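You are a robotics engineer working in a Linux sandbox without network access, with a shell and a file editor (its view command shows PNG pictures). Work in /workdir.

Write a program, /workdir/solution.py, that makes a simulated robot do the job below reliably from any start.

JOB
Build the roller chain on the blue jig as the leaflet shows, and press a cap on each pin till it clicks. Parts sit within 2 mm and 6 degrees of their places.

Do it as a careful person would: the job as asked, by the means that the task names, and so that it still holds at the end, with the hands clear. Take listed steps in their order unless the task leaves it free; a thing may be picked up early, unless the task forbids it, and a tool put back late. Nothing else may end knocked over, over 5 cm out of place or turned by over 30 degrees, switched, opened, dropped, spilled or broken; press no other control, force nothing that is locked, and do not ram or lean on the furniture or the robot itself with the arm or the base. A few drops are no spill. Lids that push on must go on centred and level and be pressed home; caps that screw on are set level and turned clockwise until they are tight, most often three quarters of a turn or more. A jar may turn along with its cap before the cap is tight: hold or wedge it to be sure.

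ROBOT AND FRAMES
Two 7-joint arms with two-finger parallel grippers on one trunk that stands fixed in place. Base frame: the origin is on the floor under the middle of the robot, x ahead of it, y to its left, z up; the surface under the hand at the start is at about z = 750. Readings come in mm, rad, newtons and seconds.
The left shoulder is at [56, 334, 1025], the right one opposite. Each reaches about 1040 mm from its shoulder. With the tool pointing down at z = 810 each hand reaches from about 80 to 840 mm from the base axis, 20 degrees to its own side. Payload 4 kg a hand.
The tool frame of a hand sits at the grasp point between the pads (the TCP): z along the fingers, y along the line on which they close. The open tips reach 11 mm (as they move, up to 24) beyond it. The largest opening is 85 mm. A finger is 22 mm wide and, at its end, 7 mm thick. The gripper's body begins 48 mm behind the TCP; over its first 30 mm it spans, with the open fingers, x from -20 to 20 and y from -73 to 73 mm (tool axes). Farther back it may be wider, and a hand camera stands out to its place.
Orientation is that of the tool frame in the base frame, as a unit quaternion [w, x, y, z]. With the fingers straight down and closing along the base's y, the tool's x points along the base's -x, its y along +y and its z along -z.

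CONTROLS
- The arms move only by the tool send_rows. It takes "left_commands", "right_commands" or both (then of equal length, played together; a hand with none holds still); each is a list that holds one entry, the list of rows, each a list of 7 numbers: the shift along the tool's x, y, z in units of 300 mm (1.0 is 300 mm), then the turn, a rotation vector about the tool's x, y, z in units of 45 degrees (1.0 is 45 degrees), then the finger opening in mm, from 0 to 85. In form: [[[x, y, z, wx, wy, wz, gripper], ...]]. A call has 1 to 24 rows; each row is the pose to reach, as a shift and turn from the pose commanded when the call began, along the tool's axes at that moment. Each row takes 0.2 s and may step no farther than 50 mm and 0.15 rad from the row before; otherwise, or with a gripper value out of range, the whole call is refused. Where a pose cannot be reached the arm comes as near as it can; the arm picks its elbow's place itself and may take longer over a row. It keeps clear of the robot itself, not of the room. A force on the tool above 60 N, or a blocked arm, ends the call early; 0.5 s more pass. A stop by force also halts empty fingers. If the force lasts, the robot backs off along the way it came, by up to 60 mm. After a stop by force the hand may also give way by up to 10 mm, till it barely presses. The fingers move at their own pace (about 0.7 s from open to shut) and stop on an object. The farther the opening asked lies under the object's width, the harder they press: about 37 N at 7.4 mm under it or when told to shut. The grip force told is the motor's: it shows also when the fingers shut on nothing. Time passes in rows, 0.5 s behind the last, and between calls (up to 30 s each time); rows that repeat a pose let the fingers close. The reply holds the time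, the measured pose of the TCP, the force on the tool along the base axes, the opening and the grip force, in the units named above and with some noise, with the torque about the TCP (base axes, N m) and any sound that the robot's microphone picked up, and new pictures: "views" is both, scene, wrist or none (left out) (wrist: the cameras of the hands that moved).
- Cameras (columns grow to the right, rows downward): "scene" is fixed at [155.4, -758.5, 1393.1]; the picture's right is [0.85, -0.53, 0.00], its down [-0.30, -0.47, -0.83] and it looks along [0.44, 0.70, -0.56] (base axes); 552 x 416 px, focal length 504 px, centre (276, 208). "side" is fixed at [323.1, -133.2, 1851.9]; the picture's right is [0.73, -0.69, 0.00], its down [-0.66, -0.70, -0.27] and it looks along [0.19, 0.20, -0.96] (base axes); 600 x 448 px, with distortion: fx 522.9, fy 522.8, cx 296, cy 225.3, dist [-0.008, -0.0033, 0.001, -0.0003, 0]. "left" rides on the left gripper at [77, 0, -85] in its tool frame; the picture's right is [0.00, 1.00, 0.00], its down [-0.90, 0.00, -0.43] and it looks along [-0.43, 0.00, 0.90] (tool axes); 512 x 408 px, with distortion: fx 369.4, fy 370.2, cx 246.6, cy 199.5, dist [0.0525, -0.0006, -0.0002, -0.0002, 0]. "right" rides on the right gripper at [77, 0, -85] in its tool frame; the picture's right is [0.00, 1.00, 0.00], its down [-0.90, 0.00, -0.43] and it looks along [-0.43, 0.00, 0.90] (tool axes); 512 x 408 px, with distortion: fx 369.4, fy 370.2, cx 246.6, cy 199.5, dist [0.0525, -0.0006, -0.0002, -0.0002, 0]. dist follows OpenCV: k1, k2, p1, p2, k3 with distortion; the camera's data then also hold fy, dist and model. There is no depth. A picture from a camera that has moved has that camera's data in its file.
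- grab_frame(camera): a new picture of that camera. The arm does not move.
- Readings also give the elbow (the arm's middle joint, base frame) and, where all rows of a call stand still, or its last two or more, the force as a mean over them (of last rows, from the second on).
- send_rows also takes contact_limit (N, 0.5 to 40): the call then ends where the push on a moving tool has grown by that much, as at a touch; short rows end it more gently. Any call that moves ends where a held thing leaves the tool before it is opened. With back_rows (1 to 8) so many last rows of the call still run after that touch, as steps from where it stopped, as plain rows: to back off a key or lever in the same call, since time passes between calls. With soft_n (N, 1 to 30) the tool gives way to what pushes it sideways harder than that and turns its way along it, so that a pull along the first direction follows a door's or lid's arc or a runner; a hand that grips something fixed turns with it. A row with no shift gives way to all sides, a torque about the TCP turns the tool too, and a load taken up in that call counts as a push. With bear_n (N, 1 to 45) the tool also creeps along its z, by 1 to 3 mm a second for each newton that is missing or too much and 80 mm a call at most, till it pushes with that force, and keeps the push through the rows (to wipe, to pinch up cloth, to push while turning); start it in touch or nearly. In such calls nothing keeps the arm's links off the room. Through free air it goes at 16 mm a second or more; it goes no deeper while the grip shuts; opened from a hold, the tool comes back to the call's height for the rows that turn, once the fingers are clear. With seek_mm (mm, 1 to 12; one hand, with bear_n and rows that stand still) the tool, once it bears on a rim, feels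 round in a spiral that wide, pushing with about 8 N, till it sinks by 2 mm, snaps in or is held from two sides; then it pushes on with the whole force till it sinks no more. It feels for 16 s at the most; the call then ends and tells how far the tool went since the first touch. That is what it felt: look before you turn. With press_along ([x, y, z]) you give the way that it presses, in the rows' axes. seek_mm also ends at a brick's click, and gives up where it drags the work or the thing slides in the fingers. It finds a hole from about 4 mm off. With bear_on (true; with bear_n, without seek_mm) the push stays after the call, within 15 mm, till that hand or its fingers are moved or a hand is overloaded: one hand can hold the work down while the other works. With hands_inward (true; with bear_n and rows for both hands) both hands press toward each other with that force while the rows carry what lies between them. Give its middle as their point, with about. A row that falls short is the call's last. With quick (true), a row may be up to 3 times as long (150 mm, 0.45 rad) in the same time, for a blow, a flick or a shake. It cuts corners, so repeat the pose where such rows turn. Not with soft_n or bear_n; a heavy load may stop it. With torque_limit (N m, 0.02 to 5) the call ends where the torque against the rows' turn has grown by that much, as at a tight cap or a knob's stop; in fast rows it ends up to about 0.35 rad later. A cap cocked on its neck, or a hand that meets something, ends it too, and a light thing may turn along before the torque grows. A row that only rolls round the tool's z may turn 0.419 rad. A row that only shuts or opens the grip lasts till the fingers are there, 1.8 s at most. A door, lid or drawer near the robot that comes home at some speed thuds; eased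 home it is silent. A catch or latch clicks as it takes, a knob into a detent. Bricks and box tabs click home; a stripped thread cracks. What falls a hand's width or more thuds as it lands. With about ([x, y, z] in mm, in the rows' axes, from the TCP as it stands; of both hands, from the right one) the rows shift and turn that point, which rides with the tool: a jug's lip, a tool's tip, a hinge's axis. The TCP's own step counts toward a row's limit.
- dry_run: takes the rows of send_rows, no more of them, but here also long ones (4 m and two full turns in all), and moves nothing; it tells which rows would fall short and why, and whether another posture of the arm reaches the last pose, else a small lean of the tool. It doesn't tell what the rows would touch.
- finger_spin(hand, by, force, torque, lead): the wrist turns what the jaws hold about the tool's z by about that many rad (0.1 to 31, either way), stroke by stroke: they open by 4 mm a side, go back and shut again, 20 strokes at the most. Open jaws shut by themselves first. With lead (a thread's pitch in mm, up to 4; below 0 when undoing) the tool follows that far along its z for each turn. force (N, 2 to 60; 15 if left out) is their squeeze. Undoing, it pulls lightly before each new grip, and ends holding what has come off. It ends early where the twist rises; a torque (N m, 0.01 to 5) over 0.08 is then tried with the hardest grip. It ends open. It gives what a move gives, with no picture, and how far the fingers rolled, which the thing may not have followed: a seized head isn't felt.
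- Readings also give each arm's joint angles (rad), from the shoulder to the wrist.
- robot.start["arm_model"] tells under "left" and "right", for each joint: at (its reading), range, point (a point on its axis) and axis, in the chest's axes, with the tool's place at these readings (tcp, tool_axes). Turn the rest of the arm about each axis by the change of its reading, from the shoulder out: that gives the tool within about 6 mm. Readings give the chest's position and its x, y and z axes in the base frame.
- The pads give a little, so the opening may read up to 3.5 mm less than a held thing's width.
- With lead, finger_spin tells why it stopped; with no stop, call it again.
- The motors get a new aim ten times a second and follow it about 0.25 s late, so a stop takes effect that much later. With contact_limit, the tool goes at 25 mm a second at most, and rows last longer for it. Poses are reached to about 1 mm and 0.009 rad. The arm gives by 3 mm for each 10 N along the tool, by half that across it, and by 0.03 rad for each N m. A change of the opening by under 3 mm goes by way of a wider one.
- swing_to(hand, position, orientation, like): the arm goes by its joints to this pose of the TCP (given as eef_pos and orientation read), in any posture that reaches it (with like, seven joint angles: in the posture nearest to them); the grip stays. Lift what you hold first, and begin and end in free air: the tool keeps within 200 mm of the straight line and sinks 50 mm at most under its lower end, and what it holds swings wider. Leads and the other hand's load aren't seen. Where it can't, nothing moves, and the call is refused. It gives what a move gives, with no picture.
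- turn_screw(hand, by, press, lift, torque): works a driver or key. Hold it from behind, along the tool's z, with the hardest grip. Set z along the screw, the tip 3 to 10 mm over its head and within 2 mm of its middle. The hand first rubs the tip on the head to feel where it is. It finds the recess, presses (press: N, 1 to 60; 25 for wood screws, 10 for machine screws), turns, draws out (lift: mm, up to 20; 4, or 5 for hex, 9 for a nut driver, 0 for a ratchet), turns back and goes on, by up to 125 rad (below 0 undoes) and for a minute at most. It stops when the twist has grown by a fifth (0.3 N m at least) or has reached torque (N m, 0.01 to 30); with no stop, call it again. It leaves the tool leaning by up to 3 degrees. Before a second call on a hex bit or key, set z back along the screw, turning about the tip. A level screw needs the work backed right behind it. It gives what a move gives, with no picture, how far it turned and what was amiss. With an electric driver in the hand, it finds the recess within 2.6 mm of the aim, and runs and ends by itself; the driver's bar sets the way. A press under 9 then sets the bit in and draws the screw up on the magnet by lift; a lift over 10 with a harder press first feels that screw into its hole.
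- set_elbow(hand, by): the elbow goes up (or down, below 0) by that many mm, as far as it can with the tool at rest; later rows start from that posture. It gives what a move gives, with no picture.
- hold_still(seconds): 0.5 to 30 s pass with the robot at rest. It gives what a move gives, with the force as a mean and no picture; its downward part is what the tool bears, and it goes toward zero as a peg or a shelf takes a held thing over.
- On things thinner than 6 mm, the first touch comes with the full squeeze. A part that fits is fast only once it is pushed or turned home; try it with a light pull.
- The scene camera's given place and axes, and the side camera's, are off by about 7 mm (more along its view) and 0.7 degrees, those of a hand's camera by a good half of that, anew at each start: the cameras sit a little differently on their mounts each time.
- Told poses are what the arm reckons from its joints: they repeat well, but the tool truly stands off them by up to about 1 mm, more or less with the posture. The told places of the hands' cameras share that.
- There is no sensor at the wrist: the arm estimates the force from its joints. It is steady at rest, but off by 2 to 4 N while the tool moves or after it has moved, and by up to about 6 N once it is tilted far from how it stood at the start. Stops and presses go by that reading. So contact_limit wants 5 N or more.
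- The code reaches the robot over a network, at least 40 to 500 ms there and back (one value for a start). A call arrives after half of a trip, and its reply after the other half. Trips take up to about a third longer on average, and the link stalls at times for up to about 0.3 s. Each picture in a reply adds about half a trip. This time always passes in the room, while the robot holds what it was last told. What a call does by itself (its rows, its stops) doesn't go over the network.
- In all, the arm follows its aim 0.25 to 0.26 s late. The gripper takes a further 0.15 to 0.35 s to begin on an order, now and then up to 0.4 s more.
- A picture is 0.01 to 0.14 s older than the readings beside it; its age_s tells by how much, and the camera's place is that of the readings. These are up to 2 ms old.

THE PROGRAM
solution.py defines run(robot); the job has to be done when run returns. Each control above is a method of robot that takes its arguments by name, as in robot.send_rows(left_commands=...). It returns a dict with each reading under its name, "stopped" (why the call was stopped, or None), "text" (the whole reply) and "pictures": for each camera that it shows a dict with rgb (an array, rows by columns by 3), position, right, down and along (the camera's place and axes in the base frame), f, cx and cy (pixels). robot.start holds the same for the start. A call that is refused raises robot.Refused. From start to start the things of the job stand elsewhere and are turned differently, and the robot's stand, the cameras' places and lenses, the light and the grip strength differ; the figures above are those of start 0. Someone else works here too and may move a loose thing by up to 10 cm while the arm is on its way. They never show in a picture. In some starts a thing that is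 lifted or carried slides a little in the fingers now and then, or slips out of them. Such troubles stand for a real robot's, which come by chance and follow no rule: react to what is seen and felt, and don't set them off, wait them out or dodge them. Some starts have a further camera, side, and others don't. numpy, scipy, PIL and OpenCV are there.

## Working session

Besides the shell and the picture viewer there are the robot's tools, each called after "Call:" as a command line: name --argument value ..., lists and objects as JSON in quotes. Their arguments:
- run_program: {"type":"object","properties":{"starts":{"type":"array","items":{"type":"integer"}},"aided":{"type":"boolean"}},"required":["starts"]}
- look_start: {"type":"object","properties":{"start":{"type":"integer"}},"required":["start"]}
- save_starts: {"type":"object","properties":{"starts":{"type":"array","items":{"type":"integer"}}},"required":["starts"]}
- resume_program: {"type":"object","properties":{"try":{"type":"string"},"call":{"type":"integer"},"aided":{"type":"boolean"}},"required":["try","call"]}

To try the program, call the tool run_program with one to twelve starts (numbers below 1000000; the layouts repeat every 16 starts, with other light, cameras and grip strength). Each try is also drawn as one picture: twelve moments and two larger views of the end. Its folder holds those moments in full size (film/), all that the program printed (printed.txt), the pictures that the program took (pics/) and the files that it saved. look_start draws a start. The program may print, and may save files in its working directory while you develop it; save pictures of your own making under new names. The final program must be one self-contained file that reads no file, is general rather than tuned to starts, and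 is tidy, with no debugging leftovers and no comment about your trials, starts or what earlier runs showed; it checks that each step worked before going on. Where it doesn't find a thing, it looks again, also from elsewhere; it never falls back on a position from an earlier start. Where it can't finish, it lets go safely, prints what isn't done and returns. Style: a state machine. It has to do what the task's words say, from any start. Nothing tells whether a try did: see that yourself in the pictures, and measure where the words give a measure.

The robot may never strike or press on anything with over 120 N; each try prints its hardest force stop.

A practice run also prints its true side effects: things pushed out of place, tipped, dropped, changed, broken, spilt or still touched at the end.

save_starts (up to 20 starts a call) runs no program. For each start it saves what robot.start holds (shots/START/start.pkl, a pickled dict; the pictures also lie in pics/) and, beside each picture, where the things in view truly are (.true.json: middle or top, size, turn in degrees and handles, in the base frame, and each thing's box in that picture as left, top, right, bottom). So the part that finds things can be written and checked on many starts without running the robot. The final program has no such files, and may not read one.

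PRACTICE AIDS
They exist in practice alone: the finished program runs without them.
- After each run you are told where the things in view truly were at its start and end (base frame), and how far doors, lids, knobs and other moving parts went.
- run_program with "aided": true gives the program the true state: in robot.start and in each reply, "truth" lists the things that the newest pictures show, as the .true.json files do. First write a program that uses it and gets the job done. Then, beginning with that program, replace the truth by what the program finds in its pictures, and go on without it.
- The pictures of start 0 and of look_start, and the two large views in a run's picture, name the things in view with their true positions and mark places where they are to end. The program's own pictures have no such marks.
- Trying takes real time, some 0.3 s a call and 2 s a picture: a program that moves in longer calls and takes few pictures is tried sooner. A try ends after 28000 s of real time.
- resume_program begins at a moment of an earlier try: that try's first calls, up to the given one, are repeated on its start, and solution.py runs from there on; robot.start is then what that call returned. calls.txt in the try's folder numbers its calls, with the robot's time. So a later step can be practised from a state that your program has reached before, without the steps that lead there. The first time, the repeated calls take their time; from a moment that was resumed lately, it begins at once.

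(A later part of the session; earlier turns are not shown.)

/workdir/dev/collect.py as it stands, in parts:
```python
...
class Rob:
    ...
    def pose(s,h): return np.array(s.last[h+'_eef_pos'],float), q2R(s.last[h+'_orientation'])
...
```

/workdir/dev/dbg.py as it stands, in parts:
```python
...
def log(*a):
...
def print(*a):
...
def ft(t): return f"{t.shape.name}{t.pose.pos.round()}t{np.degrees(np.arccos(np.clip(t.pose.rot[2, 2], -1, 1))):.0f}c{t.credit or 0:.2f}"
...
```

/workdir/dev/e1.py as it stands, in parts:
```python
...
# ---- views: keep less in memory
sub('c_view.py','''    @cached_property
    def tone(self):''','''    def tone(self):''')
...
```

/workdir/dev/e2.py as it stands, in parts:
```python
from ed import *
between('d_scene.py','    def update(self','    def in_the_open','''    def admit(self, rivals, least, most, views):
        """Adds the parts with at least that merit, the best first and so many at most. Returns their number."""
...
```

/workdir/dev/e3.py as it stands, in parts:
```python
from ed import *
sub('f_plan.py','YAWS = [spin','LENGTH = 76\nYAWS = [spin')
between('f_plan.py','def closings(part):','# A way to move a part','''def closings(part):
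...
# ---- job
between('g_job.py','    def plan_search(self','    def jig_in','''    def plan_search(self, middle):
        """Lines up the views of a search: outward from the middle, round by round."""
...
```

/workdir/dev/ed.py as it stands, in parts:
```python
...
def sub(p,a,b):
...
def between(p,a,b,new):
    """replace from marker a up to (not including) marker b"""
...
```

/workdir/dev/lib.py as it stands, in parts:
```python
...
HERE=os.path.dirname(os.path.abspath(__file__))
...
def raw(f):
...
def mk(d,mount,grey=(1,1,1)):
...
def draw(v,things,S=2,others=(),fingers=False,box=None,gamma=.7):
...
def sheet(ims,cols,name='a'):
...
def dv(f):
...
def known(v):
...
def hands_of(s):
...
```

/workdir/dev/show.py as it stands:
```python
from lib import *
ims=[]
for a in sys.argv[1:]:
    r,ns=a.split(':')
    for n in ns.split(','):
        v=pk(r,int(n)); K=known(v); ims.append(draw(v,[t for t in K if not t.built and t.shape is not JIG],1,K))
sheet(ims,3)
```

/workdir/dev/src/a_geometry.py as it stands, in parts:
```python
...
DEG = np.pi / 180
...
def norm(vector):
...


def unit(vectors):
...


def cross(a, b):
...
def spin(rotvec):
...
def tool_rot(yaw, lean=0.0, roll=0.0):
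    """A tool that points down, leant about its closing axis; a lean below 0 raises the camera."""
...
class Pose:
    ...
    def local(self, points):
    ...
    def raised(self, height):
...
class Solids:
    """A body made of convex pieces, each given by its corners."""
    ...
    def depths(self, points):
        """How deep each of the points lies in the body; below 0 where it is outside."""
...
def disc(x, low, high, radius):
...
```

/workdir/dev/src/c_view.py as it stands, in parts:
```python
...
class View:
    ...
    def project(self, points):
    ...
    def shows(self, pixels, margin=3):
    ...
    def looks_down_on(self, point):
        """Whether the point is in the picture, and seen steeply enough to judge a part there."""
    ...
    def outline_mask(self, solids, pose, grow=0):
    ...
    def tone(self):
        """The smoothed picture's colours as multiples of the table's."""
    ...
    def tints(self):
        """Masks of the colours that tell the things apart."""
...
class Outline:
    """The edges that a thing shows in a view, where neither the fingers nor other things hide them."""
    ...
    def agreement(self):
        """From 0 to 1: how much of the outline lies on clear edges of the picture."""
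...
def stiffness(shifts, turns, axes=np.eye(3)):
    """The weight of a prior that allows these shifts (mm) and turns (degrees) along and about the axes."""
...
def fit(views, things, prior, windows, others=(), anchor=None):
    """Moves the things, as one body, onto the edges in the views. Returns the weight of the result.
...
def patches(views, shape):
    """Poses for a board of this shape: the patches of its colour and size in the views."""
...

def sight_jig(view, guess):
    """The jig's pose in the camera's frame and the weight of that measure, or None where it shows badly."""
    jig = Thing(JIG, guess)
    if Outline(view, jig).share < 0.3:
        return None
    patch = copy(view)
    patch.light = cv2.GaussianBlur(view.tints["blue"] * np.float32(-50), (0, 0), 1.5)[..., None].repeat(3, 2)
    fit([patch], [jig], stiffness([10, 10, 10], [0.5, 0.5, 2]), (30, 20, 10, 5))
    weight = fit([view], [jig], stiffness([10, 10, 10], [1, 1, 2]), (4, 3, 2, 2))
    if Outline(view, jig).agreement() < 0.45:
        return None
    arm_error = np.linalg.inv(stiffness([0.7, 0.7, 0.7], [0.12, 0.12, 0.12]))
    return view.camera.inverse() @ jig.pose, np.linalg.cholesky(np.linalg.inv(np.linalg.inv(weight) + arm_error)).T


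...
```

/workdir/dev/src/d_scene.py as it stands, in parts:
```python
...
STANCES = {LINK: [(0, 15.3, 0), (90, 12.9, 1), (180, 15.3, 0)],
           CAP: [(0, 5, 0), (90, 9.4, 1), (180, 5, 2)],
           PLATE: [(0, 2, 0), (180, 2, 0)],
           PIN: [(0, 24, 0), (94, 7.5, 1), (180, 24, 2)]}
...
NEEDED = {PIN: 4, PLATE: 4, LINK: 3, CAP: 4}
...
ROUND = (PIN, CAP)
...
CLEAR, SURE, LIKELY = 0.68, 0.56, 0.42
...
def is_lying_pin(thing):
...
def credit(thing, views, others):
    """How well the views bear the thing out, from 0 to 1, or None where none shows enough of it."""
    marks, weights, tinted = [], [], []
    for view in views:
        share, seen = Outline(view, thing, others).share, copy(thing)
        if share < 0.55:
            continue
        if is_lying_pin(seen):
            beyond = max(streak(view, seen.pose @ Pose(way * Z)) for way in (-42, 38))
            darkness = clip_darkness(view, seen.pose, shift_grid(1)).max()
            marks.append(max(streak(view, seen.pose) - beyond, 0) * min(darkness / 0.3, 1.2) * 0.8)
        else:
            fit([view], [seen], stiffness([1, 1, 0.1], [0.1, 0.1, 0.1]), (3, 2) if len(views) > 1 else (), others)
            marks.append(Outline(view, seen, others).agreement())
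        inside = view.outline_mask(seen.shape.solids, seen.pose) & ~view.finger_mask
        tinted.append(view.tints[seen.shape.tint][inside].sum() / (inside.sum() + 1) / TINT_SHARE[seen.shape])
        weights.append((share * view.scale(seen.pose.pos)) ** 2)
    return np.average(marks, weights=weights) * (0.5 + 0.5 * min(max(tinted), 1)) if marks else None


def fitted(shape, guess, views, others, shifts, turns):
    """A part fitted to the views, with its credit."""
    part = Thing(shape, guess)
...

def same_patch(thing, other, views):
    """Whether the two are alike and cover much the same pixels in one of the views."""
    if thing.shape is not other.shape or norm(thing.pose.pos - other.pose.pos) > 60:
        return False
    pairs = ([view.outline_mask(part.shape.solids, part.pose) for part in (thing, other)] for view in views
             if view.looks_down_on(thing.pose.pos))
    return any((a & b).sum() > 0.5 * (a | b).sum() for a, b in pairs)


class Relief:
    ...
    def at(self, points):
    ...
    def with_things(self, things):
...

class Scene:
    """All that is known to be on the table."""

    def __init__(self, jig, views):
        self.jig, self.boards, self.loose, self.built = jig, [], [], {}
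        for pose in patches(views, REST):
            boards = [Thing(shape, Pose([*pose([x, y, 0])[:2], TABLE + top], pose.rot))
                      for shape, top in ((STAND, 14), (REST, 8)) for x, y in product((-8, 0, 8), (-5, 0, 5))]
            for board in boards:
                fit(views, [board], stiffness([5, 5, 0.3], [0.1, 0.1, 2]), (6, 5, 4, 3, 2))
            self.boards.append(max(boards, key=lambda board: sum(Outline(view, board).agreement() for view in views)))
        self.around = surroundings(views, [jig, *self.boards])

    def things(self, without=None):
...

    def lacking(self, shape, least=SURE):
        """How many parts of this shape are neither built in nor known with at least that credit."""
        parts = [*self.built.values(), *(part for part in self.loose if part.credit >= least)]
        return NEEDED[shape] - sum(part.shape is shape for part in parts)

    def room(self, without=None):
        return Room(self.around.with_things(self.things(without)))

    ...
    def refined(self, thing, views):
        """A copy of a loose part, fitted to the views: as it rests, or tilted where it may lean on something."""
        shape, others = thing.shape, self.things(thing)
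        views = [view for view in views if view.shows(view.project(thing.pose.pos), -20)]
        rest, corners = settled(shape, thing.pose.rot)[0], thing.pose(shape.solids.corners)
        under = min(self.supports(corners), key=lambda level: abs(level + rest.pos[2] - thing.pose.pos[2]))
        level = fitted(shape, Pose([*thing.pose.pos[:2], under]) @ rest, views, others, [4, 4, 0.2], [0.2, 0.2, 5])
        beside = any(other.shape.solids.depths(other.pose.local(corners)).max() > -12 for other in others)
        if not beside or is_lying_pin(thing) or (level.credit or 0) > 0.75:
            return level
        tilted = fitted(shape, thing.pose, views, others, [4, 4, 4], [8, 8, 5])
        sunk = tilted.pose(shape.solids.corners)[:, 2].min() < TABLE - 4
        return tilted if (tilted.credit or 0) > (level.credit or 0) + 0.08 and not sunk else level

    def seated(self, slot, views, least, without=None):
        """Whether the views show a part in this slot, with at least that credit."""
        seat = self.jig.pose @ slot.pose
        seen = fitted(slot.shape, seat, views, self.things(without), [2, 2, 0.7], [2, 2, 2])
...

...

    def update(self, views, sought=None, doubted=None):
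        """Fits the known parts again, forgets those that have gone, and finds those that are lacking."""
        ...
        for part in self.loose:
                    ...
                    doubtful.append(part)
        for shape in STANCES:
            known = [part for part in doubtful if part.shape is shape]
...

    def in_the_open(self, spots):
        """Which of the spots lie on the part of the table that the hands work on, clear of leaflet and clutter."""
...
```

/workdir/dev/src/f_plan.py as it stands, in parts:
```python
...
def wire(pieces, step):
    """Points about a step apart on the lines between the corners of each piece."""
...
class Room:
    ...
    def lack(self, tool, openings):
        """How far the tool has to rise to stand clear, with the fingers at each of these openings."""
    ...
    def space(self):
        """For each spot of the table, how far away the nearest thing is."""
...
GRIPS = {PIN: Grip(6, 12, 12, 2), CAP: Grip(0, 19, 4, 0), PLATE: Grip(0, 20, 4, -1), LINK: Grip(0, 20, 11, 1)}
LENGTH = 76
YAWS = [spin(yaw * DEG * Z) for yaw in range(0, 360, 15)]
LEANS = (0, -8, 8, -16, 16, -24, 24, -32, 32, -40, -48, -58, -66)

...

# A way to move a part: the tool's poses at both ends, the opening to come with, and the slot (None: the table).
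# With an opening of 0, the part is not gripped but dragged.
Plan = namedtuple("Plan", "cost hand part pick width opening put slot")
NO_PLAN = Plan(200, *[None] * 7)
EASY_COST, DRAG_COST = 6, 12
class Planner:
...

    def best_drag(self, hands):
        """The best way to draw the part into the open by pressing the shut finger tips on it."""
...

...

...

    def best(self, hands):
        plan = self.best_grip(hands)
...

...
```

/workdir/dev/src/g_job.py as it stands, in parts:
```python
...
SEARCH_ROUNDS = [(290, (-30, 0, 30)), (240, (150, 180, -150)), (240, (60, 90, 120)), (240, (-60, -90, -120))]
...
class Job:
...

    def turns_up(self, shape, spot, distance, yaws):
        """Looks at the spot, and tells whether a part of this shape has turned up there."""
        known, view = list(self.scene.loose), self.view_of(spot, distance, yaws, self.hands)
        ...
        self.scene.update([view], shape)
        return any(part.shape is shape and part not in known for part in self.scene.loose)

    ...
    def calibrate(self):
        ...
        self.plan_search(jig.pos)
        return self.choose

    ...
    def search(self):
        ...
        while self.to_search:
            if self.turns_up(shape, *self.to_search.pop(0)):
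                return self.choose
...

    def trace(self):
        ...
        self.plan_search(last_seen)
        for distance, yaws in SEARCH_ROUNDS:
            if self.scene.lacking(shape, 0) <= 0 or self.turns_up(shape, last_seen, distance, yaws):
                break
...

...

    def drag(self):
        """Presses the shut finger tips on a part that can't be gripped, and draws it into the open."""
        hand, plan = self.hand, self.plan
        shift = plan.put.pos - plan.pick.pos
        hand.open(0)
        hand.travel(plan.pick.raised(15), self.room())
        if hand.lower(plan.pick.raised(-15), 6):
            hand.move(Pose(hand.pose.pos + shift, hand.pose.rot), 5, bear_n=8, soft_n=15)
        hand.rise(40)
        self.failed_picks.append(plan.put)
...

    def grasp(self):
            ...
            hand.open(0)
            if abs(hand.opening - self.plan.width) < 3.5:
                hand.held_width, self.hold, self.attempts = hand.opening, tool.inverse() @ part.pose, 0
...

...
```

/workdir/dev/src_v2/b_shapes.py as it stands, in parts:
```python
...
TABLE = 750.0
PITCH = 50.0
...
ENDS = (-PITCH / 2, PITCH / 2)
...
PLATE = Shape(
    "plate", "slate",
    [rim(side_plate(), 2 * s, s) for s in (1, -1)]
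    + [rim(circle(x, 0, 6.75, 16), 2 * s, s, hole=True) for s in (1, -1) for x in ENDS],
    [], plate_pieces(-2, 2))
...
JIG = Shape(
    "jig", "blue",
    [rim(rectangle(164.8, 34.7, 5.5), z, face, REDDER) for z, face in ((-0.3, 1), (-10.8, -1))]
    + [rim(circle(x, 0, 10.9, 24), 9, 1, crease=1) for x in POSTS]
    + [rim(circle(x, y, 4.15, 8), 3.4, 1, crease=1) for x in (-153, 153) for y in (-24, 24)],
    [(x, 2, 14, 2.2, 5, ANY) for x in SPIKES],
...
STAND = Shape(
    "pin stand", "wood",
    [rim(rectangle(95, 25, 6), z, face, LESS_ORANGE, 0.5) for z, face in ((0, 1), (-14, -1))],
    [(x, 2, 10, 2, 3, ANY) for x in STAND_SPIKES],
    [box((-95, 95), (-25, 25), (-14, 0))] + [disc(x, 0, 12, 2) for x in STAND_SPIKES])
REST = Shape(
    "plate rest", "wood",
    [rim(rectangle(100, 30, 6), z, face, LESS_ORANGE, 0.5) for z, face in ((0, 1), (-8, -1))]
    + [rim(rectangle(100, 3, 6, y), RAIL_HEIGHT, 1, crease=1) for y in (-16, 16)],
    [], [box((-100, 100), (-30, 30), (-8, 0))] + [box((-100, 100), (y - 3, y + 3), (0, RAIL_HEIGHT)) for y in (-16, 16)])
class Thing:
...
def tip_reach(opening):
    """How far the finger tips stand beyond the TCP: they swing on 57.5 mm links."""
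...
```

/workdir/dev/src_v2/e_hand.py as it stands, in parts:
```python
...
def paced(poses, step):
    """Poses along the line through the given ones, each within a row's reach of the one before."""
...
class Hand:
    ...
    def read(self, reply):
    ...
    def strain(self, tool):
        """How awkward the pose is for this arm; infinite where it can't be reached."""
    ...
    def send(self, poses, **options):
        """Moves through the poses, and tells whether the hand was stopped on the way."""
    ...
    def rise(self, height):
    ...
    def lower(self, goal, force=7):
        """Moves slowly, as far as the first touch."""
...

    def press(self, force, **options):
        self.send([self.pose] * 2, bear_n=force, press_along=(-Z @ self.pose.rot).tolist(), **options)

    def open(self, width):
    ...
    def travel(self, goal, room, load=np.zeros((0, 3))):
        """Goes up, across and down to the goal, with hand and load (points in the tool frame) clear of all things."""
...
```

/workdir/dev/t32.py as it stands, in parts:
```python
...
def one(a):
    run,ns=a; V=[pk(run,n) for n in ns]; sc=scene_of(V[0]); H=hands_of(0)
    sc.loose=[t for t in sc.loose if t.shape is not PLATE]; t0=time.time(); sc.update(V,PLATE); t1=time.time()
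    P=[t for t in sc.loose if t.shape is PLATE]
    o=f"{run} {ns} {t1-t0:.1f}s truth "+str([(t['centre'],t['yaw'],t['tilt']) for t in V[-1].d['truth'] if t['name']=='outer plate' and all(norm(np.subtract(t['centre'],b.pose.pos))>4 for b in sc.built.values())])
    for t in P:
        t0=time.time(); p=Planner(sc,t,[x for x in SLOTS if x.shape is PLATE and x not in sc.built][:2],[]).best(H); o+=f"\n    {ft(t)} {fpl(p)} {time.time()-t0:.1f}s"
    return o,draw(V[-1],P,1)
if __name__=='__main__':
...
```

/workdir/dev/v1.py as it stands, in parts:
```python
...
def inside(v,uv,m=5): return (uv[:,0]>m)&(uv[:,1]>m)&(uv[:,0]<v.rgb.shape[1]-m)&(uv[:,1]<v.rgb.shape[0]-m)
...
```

View /workdir/pics/a.png

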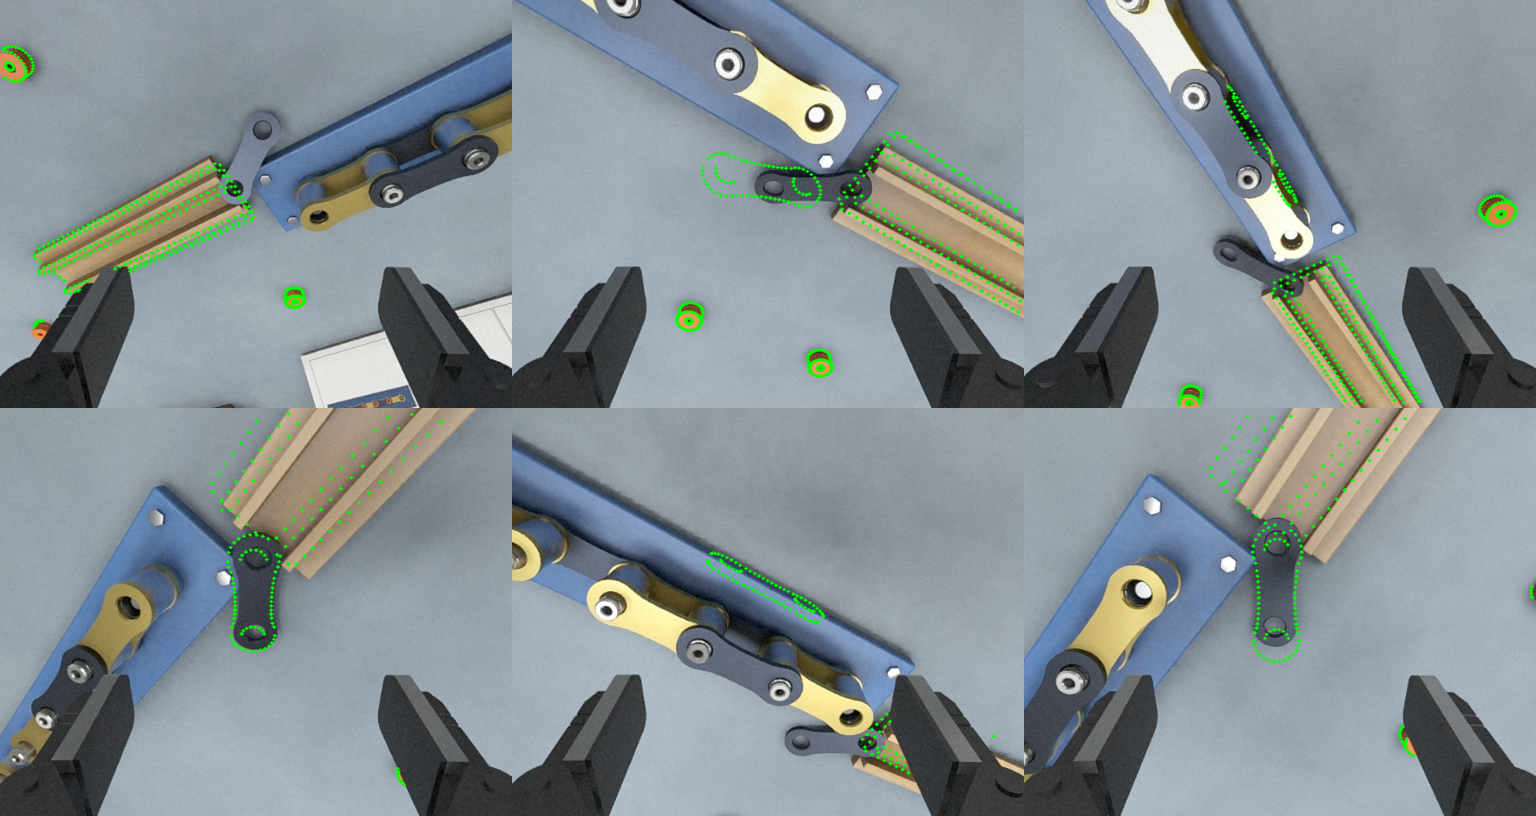

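```bash
cd /workdir/dev; export OMP_NUM_THREADS=1 OPENBLAS_NUM_THREADS=1; cat > calls.sh <<'E'
#!/bin/bash
# calls.sh RUN from to : log lines between two call numbers
awk -v a=$2 -v b=$3 '/^  [0-9]+ /{n=$1} n>=a&&n<=b' /workdir/runs/$1/log.txt | grep -v " pic$" | sed -E 's/ +/ /g; s/\[ /[/g; s/the (left|right) tool/tool/g' | cut -c1-${W:-190}
E
chmod +x calls.sh; ./calls.sh 016_start9 327 333;  ./calls.sh 016_start9 385 391; ./calls.sh 016_start9 412 417; ./calls.sh 016_start8 318 324;  ./calls.sh 016_start16 196 207; python3 show.py 016_start9:327,385,412,538 016_start16:200,211
```

```text
 update 1.2s
DRAG plate[572. -316. 752.]t0c0.70 r pick [572. -315.7 778.4] [180. 0. 0.] put [542. -315.7 778.4] [180. 0. 0.] None cost 17.7 DRAG
 328 t620 send r [572.1 -316.2 852.5] [180. 0. 0.] op0.0 F[0 0 -1] 
 329 t622 send r [571.9 -315.8 793.4] [-180. -0. 0.] op0.0 F[-1 1 0] 
 330 t623 send r [572.2 -315.5 779.9] [-180. -0. 0.] op0.0 F[0 1 0] cont6 CONTACT 
 331 t625 send r [547.5 -316. 777.8] [-180. -1. 0.] op0.0 F[5 0 9] bear8 soft15 
 332 t626 send r [542.5 -315.4 812.3] [-180. -0. 0.] op0.0 F[-1 0 -2] 
 333 t627 send r [547.6 -316.5 817.7] [-180. -1. 0.] op0.0 F[-1 0 0] 
TRACE 
 update 1.1s
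DRAG plate[572. -316. 752.]t0c0.76 r pick [551.7 -315.1 778.4] [180. 0. 0.] put [496.7 -315.1 778.4] [180. 0. 0.] None cost 21.5 DRAG
 386 t743 send r [572.1 -316.7 852.8] [180. -0. -0.] op0.0 F[0 1 0] 
 387 t744 send r [552.5 -314.9 793.7] [180. -0. -0.] op0.0 F[0 0 -1] 
 388 t746 send r [551.7 -314.7 779.7] [-180. -0. -0.] op0.0 F[0 1 1] cont6 CONTACT 
 389 t749 send r [500.7 -315.2 773.8] [-180. -1. 0.] op0.0 F[4 1 7] bear8 soft15 
 390 t750 send r [497. -315.1 809.2] [-180. -0. 0.] op0.0 F[0 0 -1] 
 391 t751 send r [501.2 -315. 814.6] [-180. -1. 0.] op0.0 F[-1 0 0] 
TRACE 
 update 1.0s
DRAG plate[572. -316. 752.]t0c0.64 r pick [551.6 -315.1 778.2] [180. 0. 0.] put [466.6 -315.1 778.2] [180. 0. 0.] None cost 23.0 DRAG
 413 t797 send r [552.5 -314.8 852.6] [180. -0. -0.] op0.0 F[-1 1 1] 
 414 t799 send r [551.2 -315.2 792.9] [180. 0. 0.] op0.0 F[-2 0 0] 
 415 t800 send r [551.2 -315.3 779.6] [180. 0. -0.] op0.0 F[-2 0 0] cont6 CONTACT 
 416 t804 send r [472.6 -315.4 774. ] [180. -1. -0.] op0.0 F[5 1 8] bear8 soft15 
 417 t805 send r [466.7 -315.3 809.4] [180. 0. -0.] op0.0 F[-1 0 0] 
 update 1.0s
DRAG plate[623. -212. 768.]t12c0.69 r pick [622.5 -211.8 795.9] [150. 0. 0.] put [574.9 -184.3 795.9] [150. 0. 0.] None cost 18.5 DRAG
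 319 t544 send r [615.4 -200.4 865.8] [121. -8. 0.] op0.0 F[-2 -1 1] 
 320 t546 send r [622.6 -211.8 810.9] [150. 0. -0.] op0.0 F[-2 -2 1] 
 321 t548 send r [622.6 -211.7 796.3] [150. 0. -0.] op0.0 F[-2 -1 2] cont6 CONTACT 
 322 t551 send r [575.1 -183.7 785.3] [150. 0. -0.] op0.0 F[-2 -4 1] bear8 soft15 
 323 t552 send r [574.3 -184.4 825.4] [150. 0. -0.] op0.0 F[-1 -1 0] 
TRACE 
 324 t557 send r [559.9 -171.6 923.2] [-43. 9. -0.] op0.0 F[-1 -2 1] 
 check roller link 1 0.72 [0.3 -0.3 0.7 -0.4 0.1 -0.2]
## roller link 1 is in place
CHOOSE 
LOOK link[749. 77. 766.]t0c0.67 r pick [748.1 68.5 775.8] [-98. -40. 0.] put [525.1 33.1 775.5] [-53. -40. 0.] None cost 28.2
 197 t308 send r [669.3 14.9 851.9] [-98. -40. 0.] op85.2 F[0 0 0] 
 199 t309 send r [740.8 20.9 833.2] [-98. -40. 0.] op85.2 F[-1 -2 0] 
 update 1.3s
GRASP link[749. 76. 765.]t0c0.75 r pick [748.2 67.1 775.3] [-99. -40. -0.] put [525.1 33.1 775.5] [-54. -40. -0.] None cost 28.2
 201 t312 send r [740.8 20.4 832.9] [-98. -40. 0.] op36.0 F[-1 -2 0] 
 202 t314 send r [748.2 67.5 809.6] [-99. -40. -1.] op36.0 F[1 -2 1] 
 203 t316 send r [747.8 67.6 774.5] [-99. -40. 0.] op36.0 F[1 -2 2] cont7 
 204 t318 send r [748.4 67.8 775.2] [-99. -40. 0.] op24.0 F[2 -2 2] 
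 205 t319 send r [748.1 66.8 774.5] [-99. -40. 0.] op35.6 F[1 -2 2] 
 206 t321 send r [748.5 66.6 824.7] [-99. -40. 0.] op35.6 F[0 -2 1] 
LOOK link[749. 76. 765.]t0c0.75 r pick [748.2 67.1 775.3] [-99. -40. -0.] put [525.1 33.1 775.5] [-54. -40. -0.] None cost 28.2
 207 t322 send r [669.9 13.8 852.5] [-99. -40. 0.] op35.6 F[1 -1 0] 
```

View /workdir/pics/a.png

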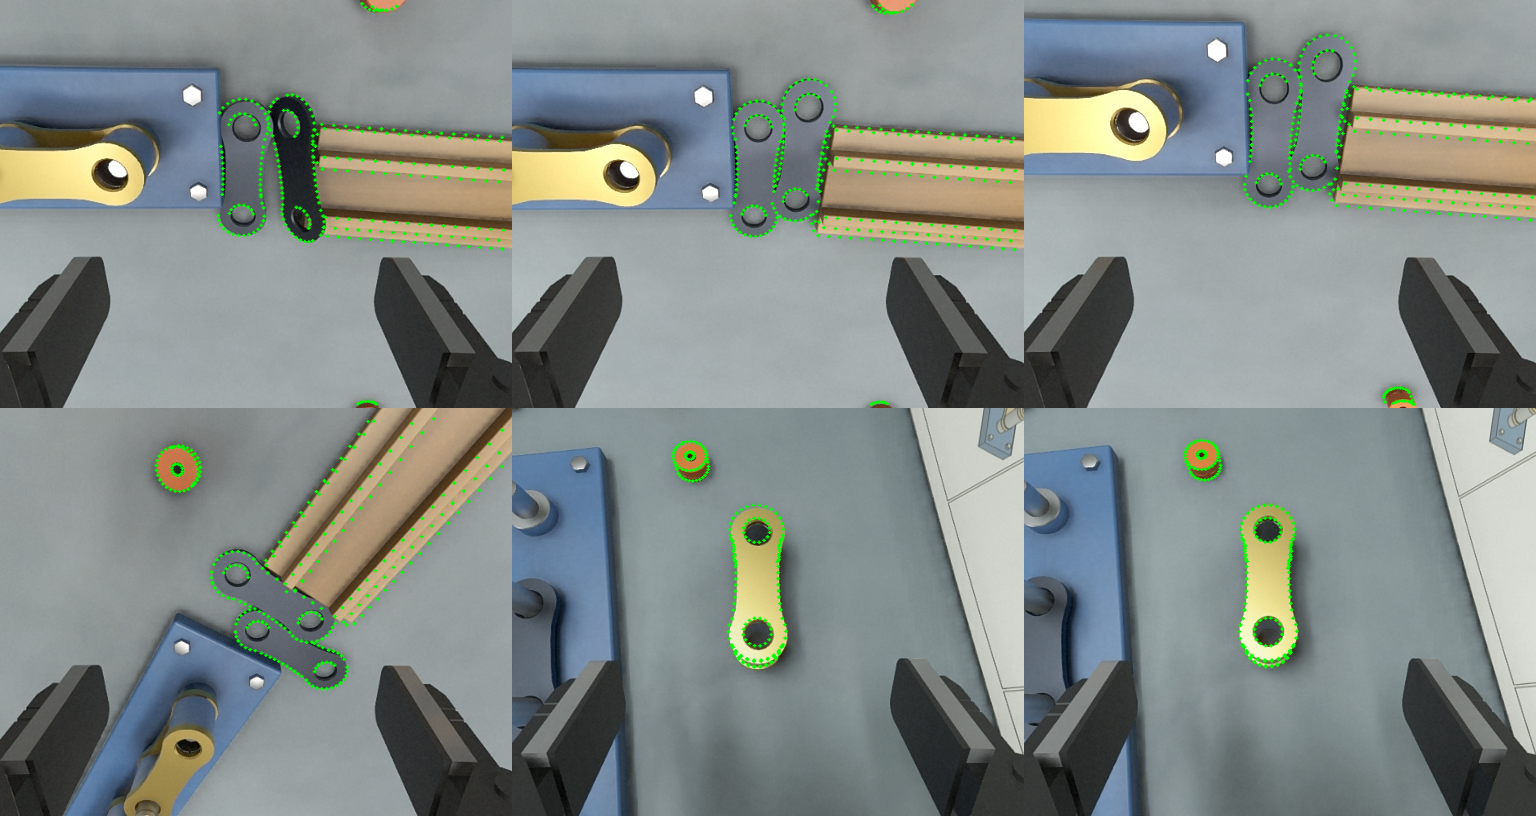

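```bash
cd /workdir/dev; export OMP_NUM_THREADS=1 OPENBLAS_NUM_THREADS=1; cat >> lib.py <<'E'
def survey_of(run):
    """survey views of a run with the calibrated mounts, and the jig"""
    late={}
    for f in sorted(glob.glob(HERE+f'/../runs/{run}/*_look.pkl')):
        d=raw(f); late.setdefault(d['cam'],(Pose(*d['mount']),d['grey'],d['things']))
        if len(late)==2: break
    V=[mk(d,*late[d['cam']][:2]) for d in map(raw,sorted(glob.glob(HERE+f'/../runs/{run}/*_survey.pkl')))]
    j=late['left'][2][0]; return V,Thing(JIG,Pose(j[1],j[2])),late
E
cat > t33.py <<'E'
from lib import *
rows=[]
for f in sorted(glob.glob('../runs/016_start[89]/*_look.pkl'))[::2]+sorted(glob.glob('../runs/01[45]_start*/*_look.pkl'))[::5]+sorted(glob.glob('../runs/016_start1*/*_look.pkl'))[::2]:
    v=dv(f); K=known(v); T=[t for t in v.d['truth'] if t['name']=='outer plate']
    for t in K:
        if t.shape is PLATE and not t.built and v.looks_down_on(t.pose.pos) and Outline(v,t,K).share>.55:
            d=min([norm(t.pose.pos-u['centre']) for u in T]+[99]); ins=v.outline_mask(PLATE.solids,t.pose)&~v.finger_mask
            for x in ENDS: ins&=~v.outline_mask(Solids([disc(x,-2,2,7)]),t.pose)
            if ins.sum()<20: continue
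            face=abs(unit(v.camera.pos-t.pose.pos)@t.pose.rot[:,2]); tn=v.tints; tone=v.tone()[ins].mean(1)
            rows.append((d,abs(t.pose.rot[2,2])<.98,face,tn['slate'][ins].mean(),(tn['blue']|tn['wood']|tn['yellow'])[ins].mean(),tn['table'][ins].mean(),np.median(tone)))
R=np.array(rows)
for name,m in (('true level',(R[:,0]<3)&(R[:,1]==0)),('true tilted',(R[:,0]<4)&(R[:,1]==1)),('false',R[:,0]>25)):
    print(name,m.sum())
    for k,n in enumerate(('face','slate','foreign','table','tone')): print('  ',n,np.percentile(R[m,k+2],[0,2,10,50,90,98,100]))
ims=[]
for run in ('016_start16','014_start0'):
    V,j,_=survey_of(run); sc=Scene(j,V); h=sc.around.with_things(sc.things()).heights[::-2,::-2]
    ims.append(cv2.applyColorMap(np.clip(np.sqrt(h-750)*15,0,255).astype(np.uint8),cv2.COLORMAP_TURBO)[50:500,100:800,::-1])
    if run=='016_start16': ims2=[draw(v,[],1) for v in V if v.shows(v.project(np.array([800,76,750.])))][:2]
sheet(ims+ims2,2)
E
python3 t33.py
```

```text
true level 195
   face [0.62 0.73 0.82 0.89 0.93 0.97 1.  ]
   slate [0.05 0.53 0.8  0.94 1.   1.   1.  ]
   foreign [0.   0.   0.   0.01 0.08 0.11 0.28]
   table [0.01 0.03 0.68 0.94 0.99 1.   1.  ]
   tone [0.18 0.3  0.38 0.64 0.86 0.92 0.97]
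true tilted 20
   face [0.43 0.48 0.58 0.91 0.98 0.99 0.99]
   slate [0.21 0.43 0.83 0.93 0.96 0.97 0.97]
   foreign [0.   0.   0.   0.03 0.1  0.17 0.18]
   table [0.04 0.04 0.06 0.22 0.89 0.99 1.  ]
   tone [0.13 0.15 0.19 0.3  0.48 0.81 0.93]
false 77
   face [0.   0.01 0.05 0.77 0.95 0.99 1.  ]
   slate [0.   0.   0.06 0.5  0.97 0.99 0.99]
   foreign [0.   0.   0.   0.25 0.77 1.   1.  ]
   table [0.   0.   0.06 0.52 0.98 1.   1.  ]
   tone [0.22 0.37 0.42 0.73 0.94 1.08 1.11]
```

View /workdir/pics/a.png

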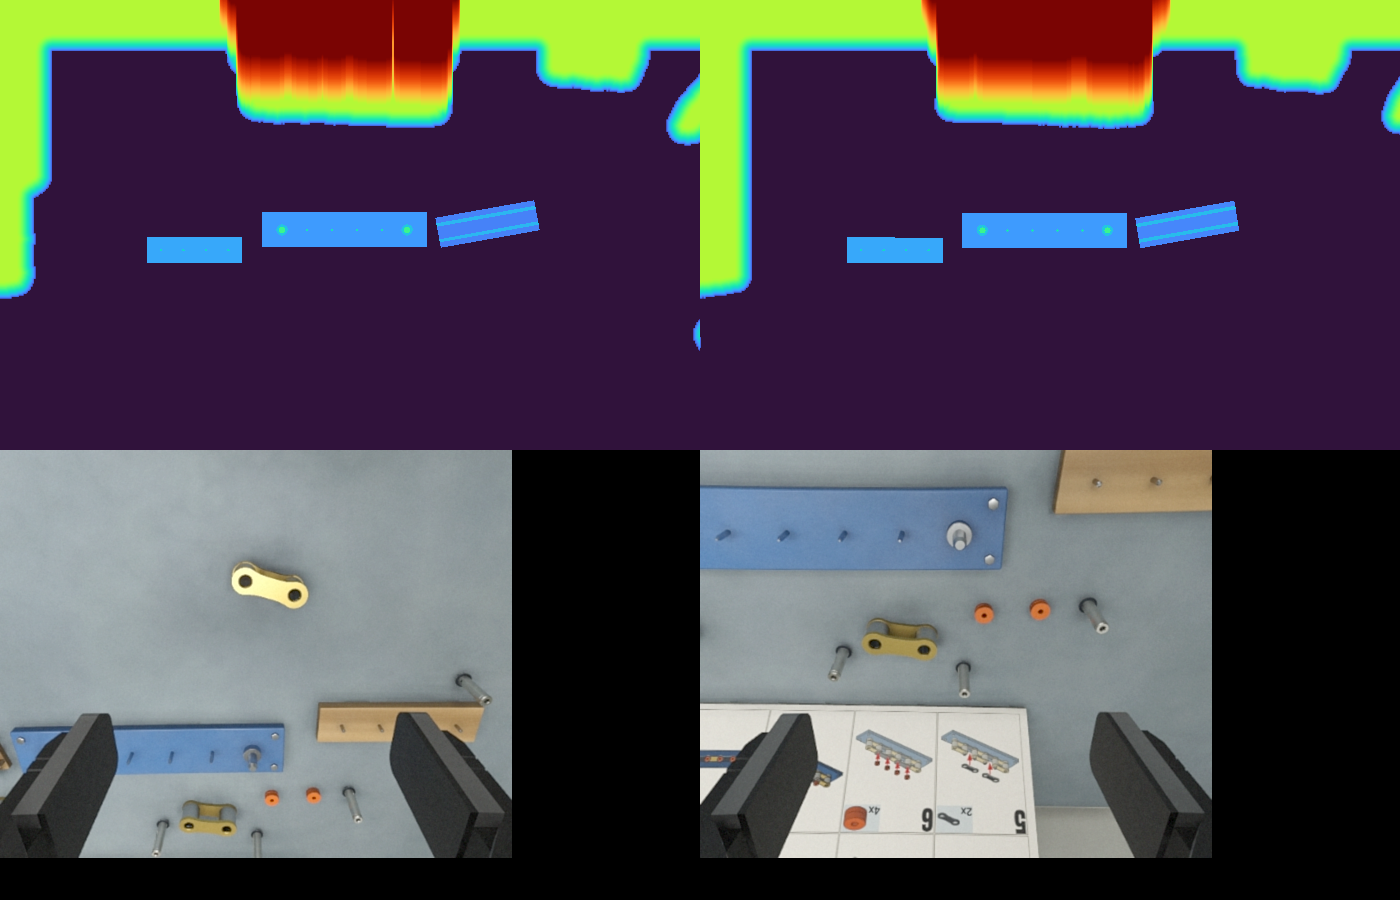

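```bash
cd /workdir/dev; export OMP_NUM_THREADS=1 OPENBLAS_NUM_THREADS=1; cat > e4.py <<'E'
from ed import *
# ---- boards
sub('c_view.py','def sight_jig(view, guess):','''def fit_to_patch(views, board, prior):
    """Moves a board onto the patch of its colour, from up to a few cm away."""
    views = [copy(view) for view in views]
    for view in views:
        patch = cv2.GaussianBlur(view.tints[board.shape.tint] * np.float32(-50), (0, 0), 1.5)
        view.light = patch[..., None] * np.float32(board.shape.changes[0])
    fit(views, [board], prior, (30, 20, 10, 5))


def sight_jig(view, guess):''')
between('c_view.py','    patch = copy(view)\n','    weight = fit([view], [jig]','''    fit_to_patch([view], jig, stiffness([10, 10, 10], [0.5, 0.5, 2]))
''')
between('d_scene.py','        for pose in patches(views, REST):','        self.around =','''        for pose in patches(views, REST):
            guesses = [Thing(shape, Pose([*pose.pos[:2], TABLE + top], pose.rot)) for shape, top in ((STAND, 14), (REST, 8))]
            self.boards.append(best_board(guesses, views, []))
''')
sub('d_scene.py','class Scene:','''def board_mark(board, views, others):
    """How well the views bear out a wooden board; 1 where they show too little of it to tell."""
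    outlines = [outline for outline in (Outline(view, board, others) for view in views) if outline.share > 0.2]
    return np.average([o.agreement() for o in outlines], weights=[o.share for o in outlines]) if outlines else 1.0


def best_board(guesses, views, others):
    """The board that fits the views best, of those near the guesses."""
    boards = [Thing(guess.shape, guess.pose @ Pose([x, y, 0])) for guess in guesses
              for x, y in ((0, 0), (0, 0), (-8, 0), (8, 0), (0, -5), (0, 5))]
    for k, board in enumerate(boards):
        if k % 6:
            fit_to_patch(views, board, stiffness([8, 8, 0.1], [0.1, 0.1, 4]) * (1 if k % 6 == 1 else 1e4))
        fit(views, [board], stiffness([5, 5, 0.1], [0.1, 0.1, 2]), (6, 5, 4, 3, 2), others)
    return max(boards, key=lambda board: board_mark(board, views, others) % 1)


class Scene:''')
between('d_scene.py','def best_board(','class Scene:','''def best_board(guesses, views, others):
    """The board that fits the views best, of those near the guesses."""
    boards = [copy(guess) for guess in guesses]
    for board in boards:
        fit_to_patch(views, board, stiffness([8, 8, 0.1], [0.1, 0.1, 4]))
    boards = [Thing(board.shape, board.pose @ Pose([x, y, 0])) for board in guesses + boards
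              for x, y in ((0, 0), (-7, 0), (7, 0), (0, -4), (0, 4))]
    for board in boards:
        fit(views, [board], stiffness([5, 5, 0.1], [0.1, 0.1, 2]), (6, 5, 4, 3, 2), others)
    return max(boards, key=lambda board: board_mark(board, views, others) or 0)


''')
sub('d_scene.py','''a wooden board; 1 where they show too little of it to tell."""''','''a wooden board, or None where they show too little of it."""''')
sub('d_scene.py','if outlines else 1.0','if outlines else None')
between('d_scene.py','    def lacking(self','    def room(self','''    def lacking(self, shape):
        return NEEDED[shape] - sum(thing.shape is shape for thing in self.things())

''')
between('d_scene.py','        beside = any(other.shape','    def seated(self','''        if is_lying_pin(thing) or (level.credit or 0) > 0.75 or clearance(corners, others) > 12:
            return level
        tilted = fitted(shape, thing.pose, views, others, [4, 4, 4], [8, 8, 5])
        return tilted if (tilted.credit or 0) > (level.credit or 0) + 0.08 and is_borne(tilted, others) else level

''')
sub('d_scene.py','def same_patch(','''def clearance(points, things):
    """How near the points come to the things."""
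    return -max(thing.shape.solids.depths(thing.pose.local(points)).max() for thing in things)


def is_borne(part, others):
    """Whether the part's lower half rests on the table or on another thing."""
    points = part.pose(np.r_[part.shape.solids.corners, part.shape.solids.cores])
    height = points[:, 2].min() - TABLE
    return abs(height) < 4 or height > 0 and clearance(points[points[:, 2] < part.pose.pos[2]], others) < 4


def same_patch(''')
between('d_scene.py','    def update(self','        for shape in STANCES:','''    def follow_boards(self, views):
        """Finds a wooden board again that has been pushed."""
        for board in self.boards:
            others = self.things(board)
            mark = board_mark(board, views, others)
            if mark is not None and mark < 0.35:
                guesses = [Thing(board.shape, Pose([*pose.pos[:2], board.pose.pos[2]], pose.rot))
                           for pose in patches(views, REST) if norm(pose.pos - board.pose.pos) < 120]
                found = best_board([board, *guesses], views, others)
                if (board_mark(found, views, others) or 0) > max(mark + 0.12, 0.33):
                    board.pose = found.pose

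    def update(self, views, sought=None, doubted=None):
        """Fits the known things again, forgets the parts that have gone, and finds those that are lacking."""
        self.follow_boards(views)
        doubtful = [doubted] if doubted else []
        for part in self.loose:
            again = self.refined(part, views) if any(view.looks_down_on(part.pose.pos) for view in views) else None
            if again and again.credit is not None:
                part.pose, part.credit = again.pose, again.credit
                if part.credit < LIKELY and part is not doubted:
                    doubtful.append(part)
''')
sub('d_scene.py','''        inside = view.outline_mask(seen.shape.solids, seen.pose) & ~view.finger_mask
''','''        inside = view.outline_mask(seen.shape.solids, seen.pose) & ~view.finger_mask
        warm = (view.tints["wood"] | view.tints["yellow"])[inside].sum() / (inside.sum() + 1)
        if seen.shape is PLATE:
            facing = abs(unit(view.camera.pos - seen.pose.pos) @ seen.pose.rot[:, 2])
            marks[-1] *= np.clip(facing / 0.4, 0.3, 1) * np.clip((0.65 - warm) / 0.25, 0.3, 1)
        elif is_lying_pin(seen):
            marks[-1] *= np.clip((0.95 - warm) / 0.25, 0.3, 1)
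''')
# ---- hook
between('f_plan.py','    def best_drag(self','    def best(self','''    def catches(self, way):
        """Where a finger's corner can catch the part to pull it that way: the spot, the way out, the trailing end."""
        pose, shape = self.part.pose, self.part.shape
        up = pose.rot[:, 2] * np.sign(pose.rot[2, 2])
        if shape not in ROUND and up[2] > 0.55:
            return [(pose(x * X) + (shape.height / 2 - 2) * up + 1.5 * way, up, pose(-x * X)) for x in ENDS]
        top = np.r_[pose.pos[:2], pose(shape.solids.corners)[:, 2].max() - 5]
        return [(top - 7 * way, Z, top - PITCH * way)]

    def towed(self, spot, tail, shifts):
        """The part's points at each shift of the spot, with its other end trailing behind."""
        body, heading = self.part.pose(wire(self.part.shape.solids.pieces, 6)) - spot, (spot - tail) * [1, 1, 0]
        for shift in shifts:
            now = unit((spot + shift - tail) * [1, 1, 0])
            tail = spot + shift - norm(heading) * now
            yield Pose(spot + shift, spin(np.arctan2(cross(heading, now)[2], heading @ now) * Z))(body)

    def pulls(self):
        """The ways to pull the part into the open: cost, spot, way out and shifts."""
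        for yaw in YAWS:
            shifts = np.outer(np.arange(0, 91, 6), yaw @ X)
            for spot, up, tail in self.catches(yaw @ X):
                bodies = list(self.towed(spot, tail, shifts))
                jams = np.array([np.clip(self.room.relief.at(body) - body[:, 2] - 1.5, 0, 6).mean() for body in bodies])
                for last in (5, 10, 15):
                    if self.scene.in_the_open(bodies[last]).all():
                        repeats = sum(norm((spot + shifts[last] - pose.pos)[:2]) < 30 for pose in self.failed)
                        crowding = np.clip(15 - self.room.space.at(bodies[last]), 0, None).mean()
                        cost = 0.3 * last + 3 * np.maximum(jams[:last + 1] - jams[0], 0).sum() + 1.5 * crowding
                        yield DRAG_COST + cost + 8 * repeats, spot, up, shifts[:last + 1]

    def best_drag(self, hands):
        best = NO_PLAN
        for cost, spot, up, shifts in sorted(self.pulls(), key=itemgetter(0))[:30]:
            for swing, rot, corner in hooks(unit(shifts[-1]), up) if cost < best.cost else ():
                path = [Pose(spot + shift - rot @ corner, rot) for shift in shifts]
                for hand in hands:
                    total = cost + 3 * swing ** 2 + max(hand.strain(path[0]), hand.strain(path[-1])) / 2
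                    if total < best.cost:
                        total += 4 * self.room.lack(path[0], [0]) + 2 * max(self.room.lack(tool, [0]) for tool in path[1::2])
                    if total < best.cost:
                        best = Plan(total, hand, self.part, path[0], 0, 0, path[-1], None)
        return best

''')
sub('f_plan.py','# A way to move a part','''def hooks(way, up):
    """Tilts of the shut tool that dip one corner of its tips into a face, leaning more or less toward the way."""
    onto_face = spin(unit(cross(Z, up)) * np.arccos(min(up[2], 1)))
    for swing, x, y in product(DEG * np.array([0, -40, 40, -70, 70]), (-1, 1), (-1, 1)):
        ahead = spin(swing * Z) @ way
        upright = tool_rot(np.arctan2(ahead[1], ahead[0]) - np.arctan2(y, -x))
        yield swing, onto_face @ spin(HOOK_TILT * cross(Z, ahead)) @ upright, np.array([9 * x, 7 * y, tip_reach(0)])


# A way to move a part''')
sub('f_plan.py','LENGTH = 76\n','LENGTH = 76\nHOOK_TILT = 32 * DEG\n')
between('g_job.py','    def drag(self):','        hand.rise(40)','''    def drag(self):
        """Hooks a part that can't be gripped with a corner of the shut finger tips, and pulls it into the open."""
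        hand, plan = self.hand, self.plan
        shift = plan.put.pos - plan.pick.pos
        hand.open(0)
        hand.travel(plan.pick.raised(15), self.room())
        if hand.lower(plan.pick.raised(-15), 6):
            hand.press(6, shift=shift, soft_n=18)
''')
sub('e_hand.py','''    def press(self, force, **options):
        self.send([self.pose] * 2, bear_n=force, press_along=(-Z @ self.pose.rot).tolist(), **options)
''','''    def press(self, force, shift=None, **options):
        """Bears down with that force, standing still or moving by the shift."""
        poses = [self.pose] * 2 if shift is None else paced([self.pose, Pose(shift) @ self.pose], 4)
        self.send(poses, bear_n=force, press_along=(-Z @ self.pose.rot).tolist(), **options)
''')
sub('g_job.py','if abs(hand.opening - self.plan.width) < 3.5:','if -3.5 < hand.opening - self.plan.width < (3.5 if part.shape in ROUND else 7):')
sub('g_job.py','''    def turns_up(self, shape, spot, distance, yaws):
        """Looks at the spot, and tells whether a part of this shape has turned up there."""''','''    def turns_up(self, shape, least, spot, distance, yaws):
        """Looks at the spot, and tells whether a part of this shape has turned up, with at least that credit."""''')
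sub('g_job.py','any(part.shape is shape and part not in known for part in self.scene.loose)','any(part.shape is shape and part not in known and part.credit > least for part in self.scene.loose)')
sub('g_job.py','self.turns_up(shape, *self','self.turns_up(shape, LIKELY, *self')
between('g_job.py','        for distance, yaws in SEARCH_ROUNDS:\n            if self.scene.lacking','        return self.choose','''        for distance, yaws in SEARCH_ROUNDS if self.scene.lacking(shape) > 0 else ():
            if self.turns_up(shape, SURE, last_seen, distance, yaws):
                break
''')
E
python3 e4.py; python3 - <<'E'
s=open('t32.py').read().replace('''o=f"{run}''','''o=f"{[ft(b) for b in sc.boards if b.shape is REST]} {run}''').replace("draw(V[-1],P,1)","draw(V[-1],P+sc.boards,1)").replace("hands_of(0)","hands_of(int(run.split('start')[1])%16)"); open('t32.py','w').write(s)
E
python3 t32.py 016_start8:327 016_start8:329,331 016_start8:357,359 016_start9:325,327 016_start9:383,385 014_start0:249,251
```

```text
['plate rest[ 615. -321.  757.]y91t0c0.00'] 016_start8 (327,) 0.5s truth [([596.0, -196.0, 761.0], 125.0, 161)]
    plate[ 595. -195.  764.]y125t13c0.70 grip l c3 [124. -16. -10.] upper plate 2 0.1s
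['plate rest[ 614. -322.  757.]y92t0c0.00'] 016_start8 (329, 331) 2.2s truth [([596.0, -196.0, 761.0], 125.0, 161)]
    plate[ 596. -196.  759.]y124t18c0.72 grip r c6 [127.   0. -15.] upper plate 2 0.1s
['plate rest[ 614. -321.  757.]y91t0c0.00'] 016_start8 (357, 359) 7.0s truth [([596.0, -196.0, 761.0], 125.0, 161)]
    plate[ 596. -196.  763.]y-55t20c0.68 grip r c4 [128.   0. -16.] upper plate 2 0.1s
['plate rest[ 561. -451.  759.]y86t0c0.00'] 016_start9 (325, 327) 8.9s truth [([576.0, -343.0, 763.0], 10.0, 49), ([572.0, -316.0, 754.0], -2.0, 176)]
    plate[ 573. -317.  757.]y-2t6c0.71 DRAG l c19 [114. -27. -26.] [-58.  16.   0.] 0.6s
    plate[ 577. -343.  765.]y-170t48c0.69 DRAG l c31 [ 89. -26. -30.] [-90.   0.   0.] 0.7s
['plate rest[ 561. -452.  759.]y85t0c0.00'] 016_start9 (383, 385) 8.9s truth [([582.0, -340.0, 752.0], -4.0, 0), ([572.0, -316.0, 752.0], -3.0, 180)]
    plate[ 572. -316.  752.]y-3t0c0.73 DRAG l c20 [ 90. -22. -24.] [-60.   0.   0.] 0.6s
    plate[ 582. -340.  752.]y176t0c0.62 DRAG r c23 [90. 22. 24.] [60.  0.  0.] 0.6s
['plate rest[ 652. -275.  758.]y100t0c0.00'] 014_start0 (249, 251) 11.6s truth [([615.0, -174.0, 765.0], 2.0, 49), ([650.0, -162.0, 759.0], 0.0, 38)]
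```

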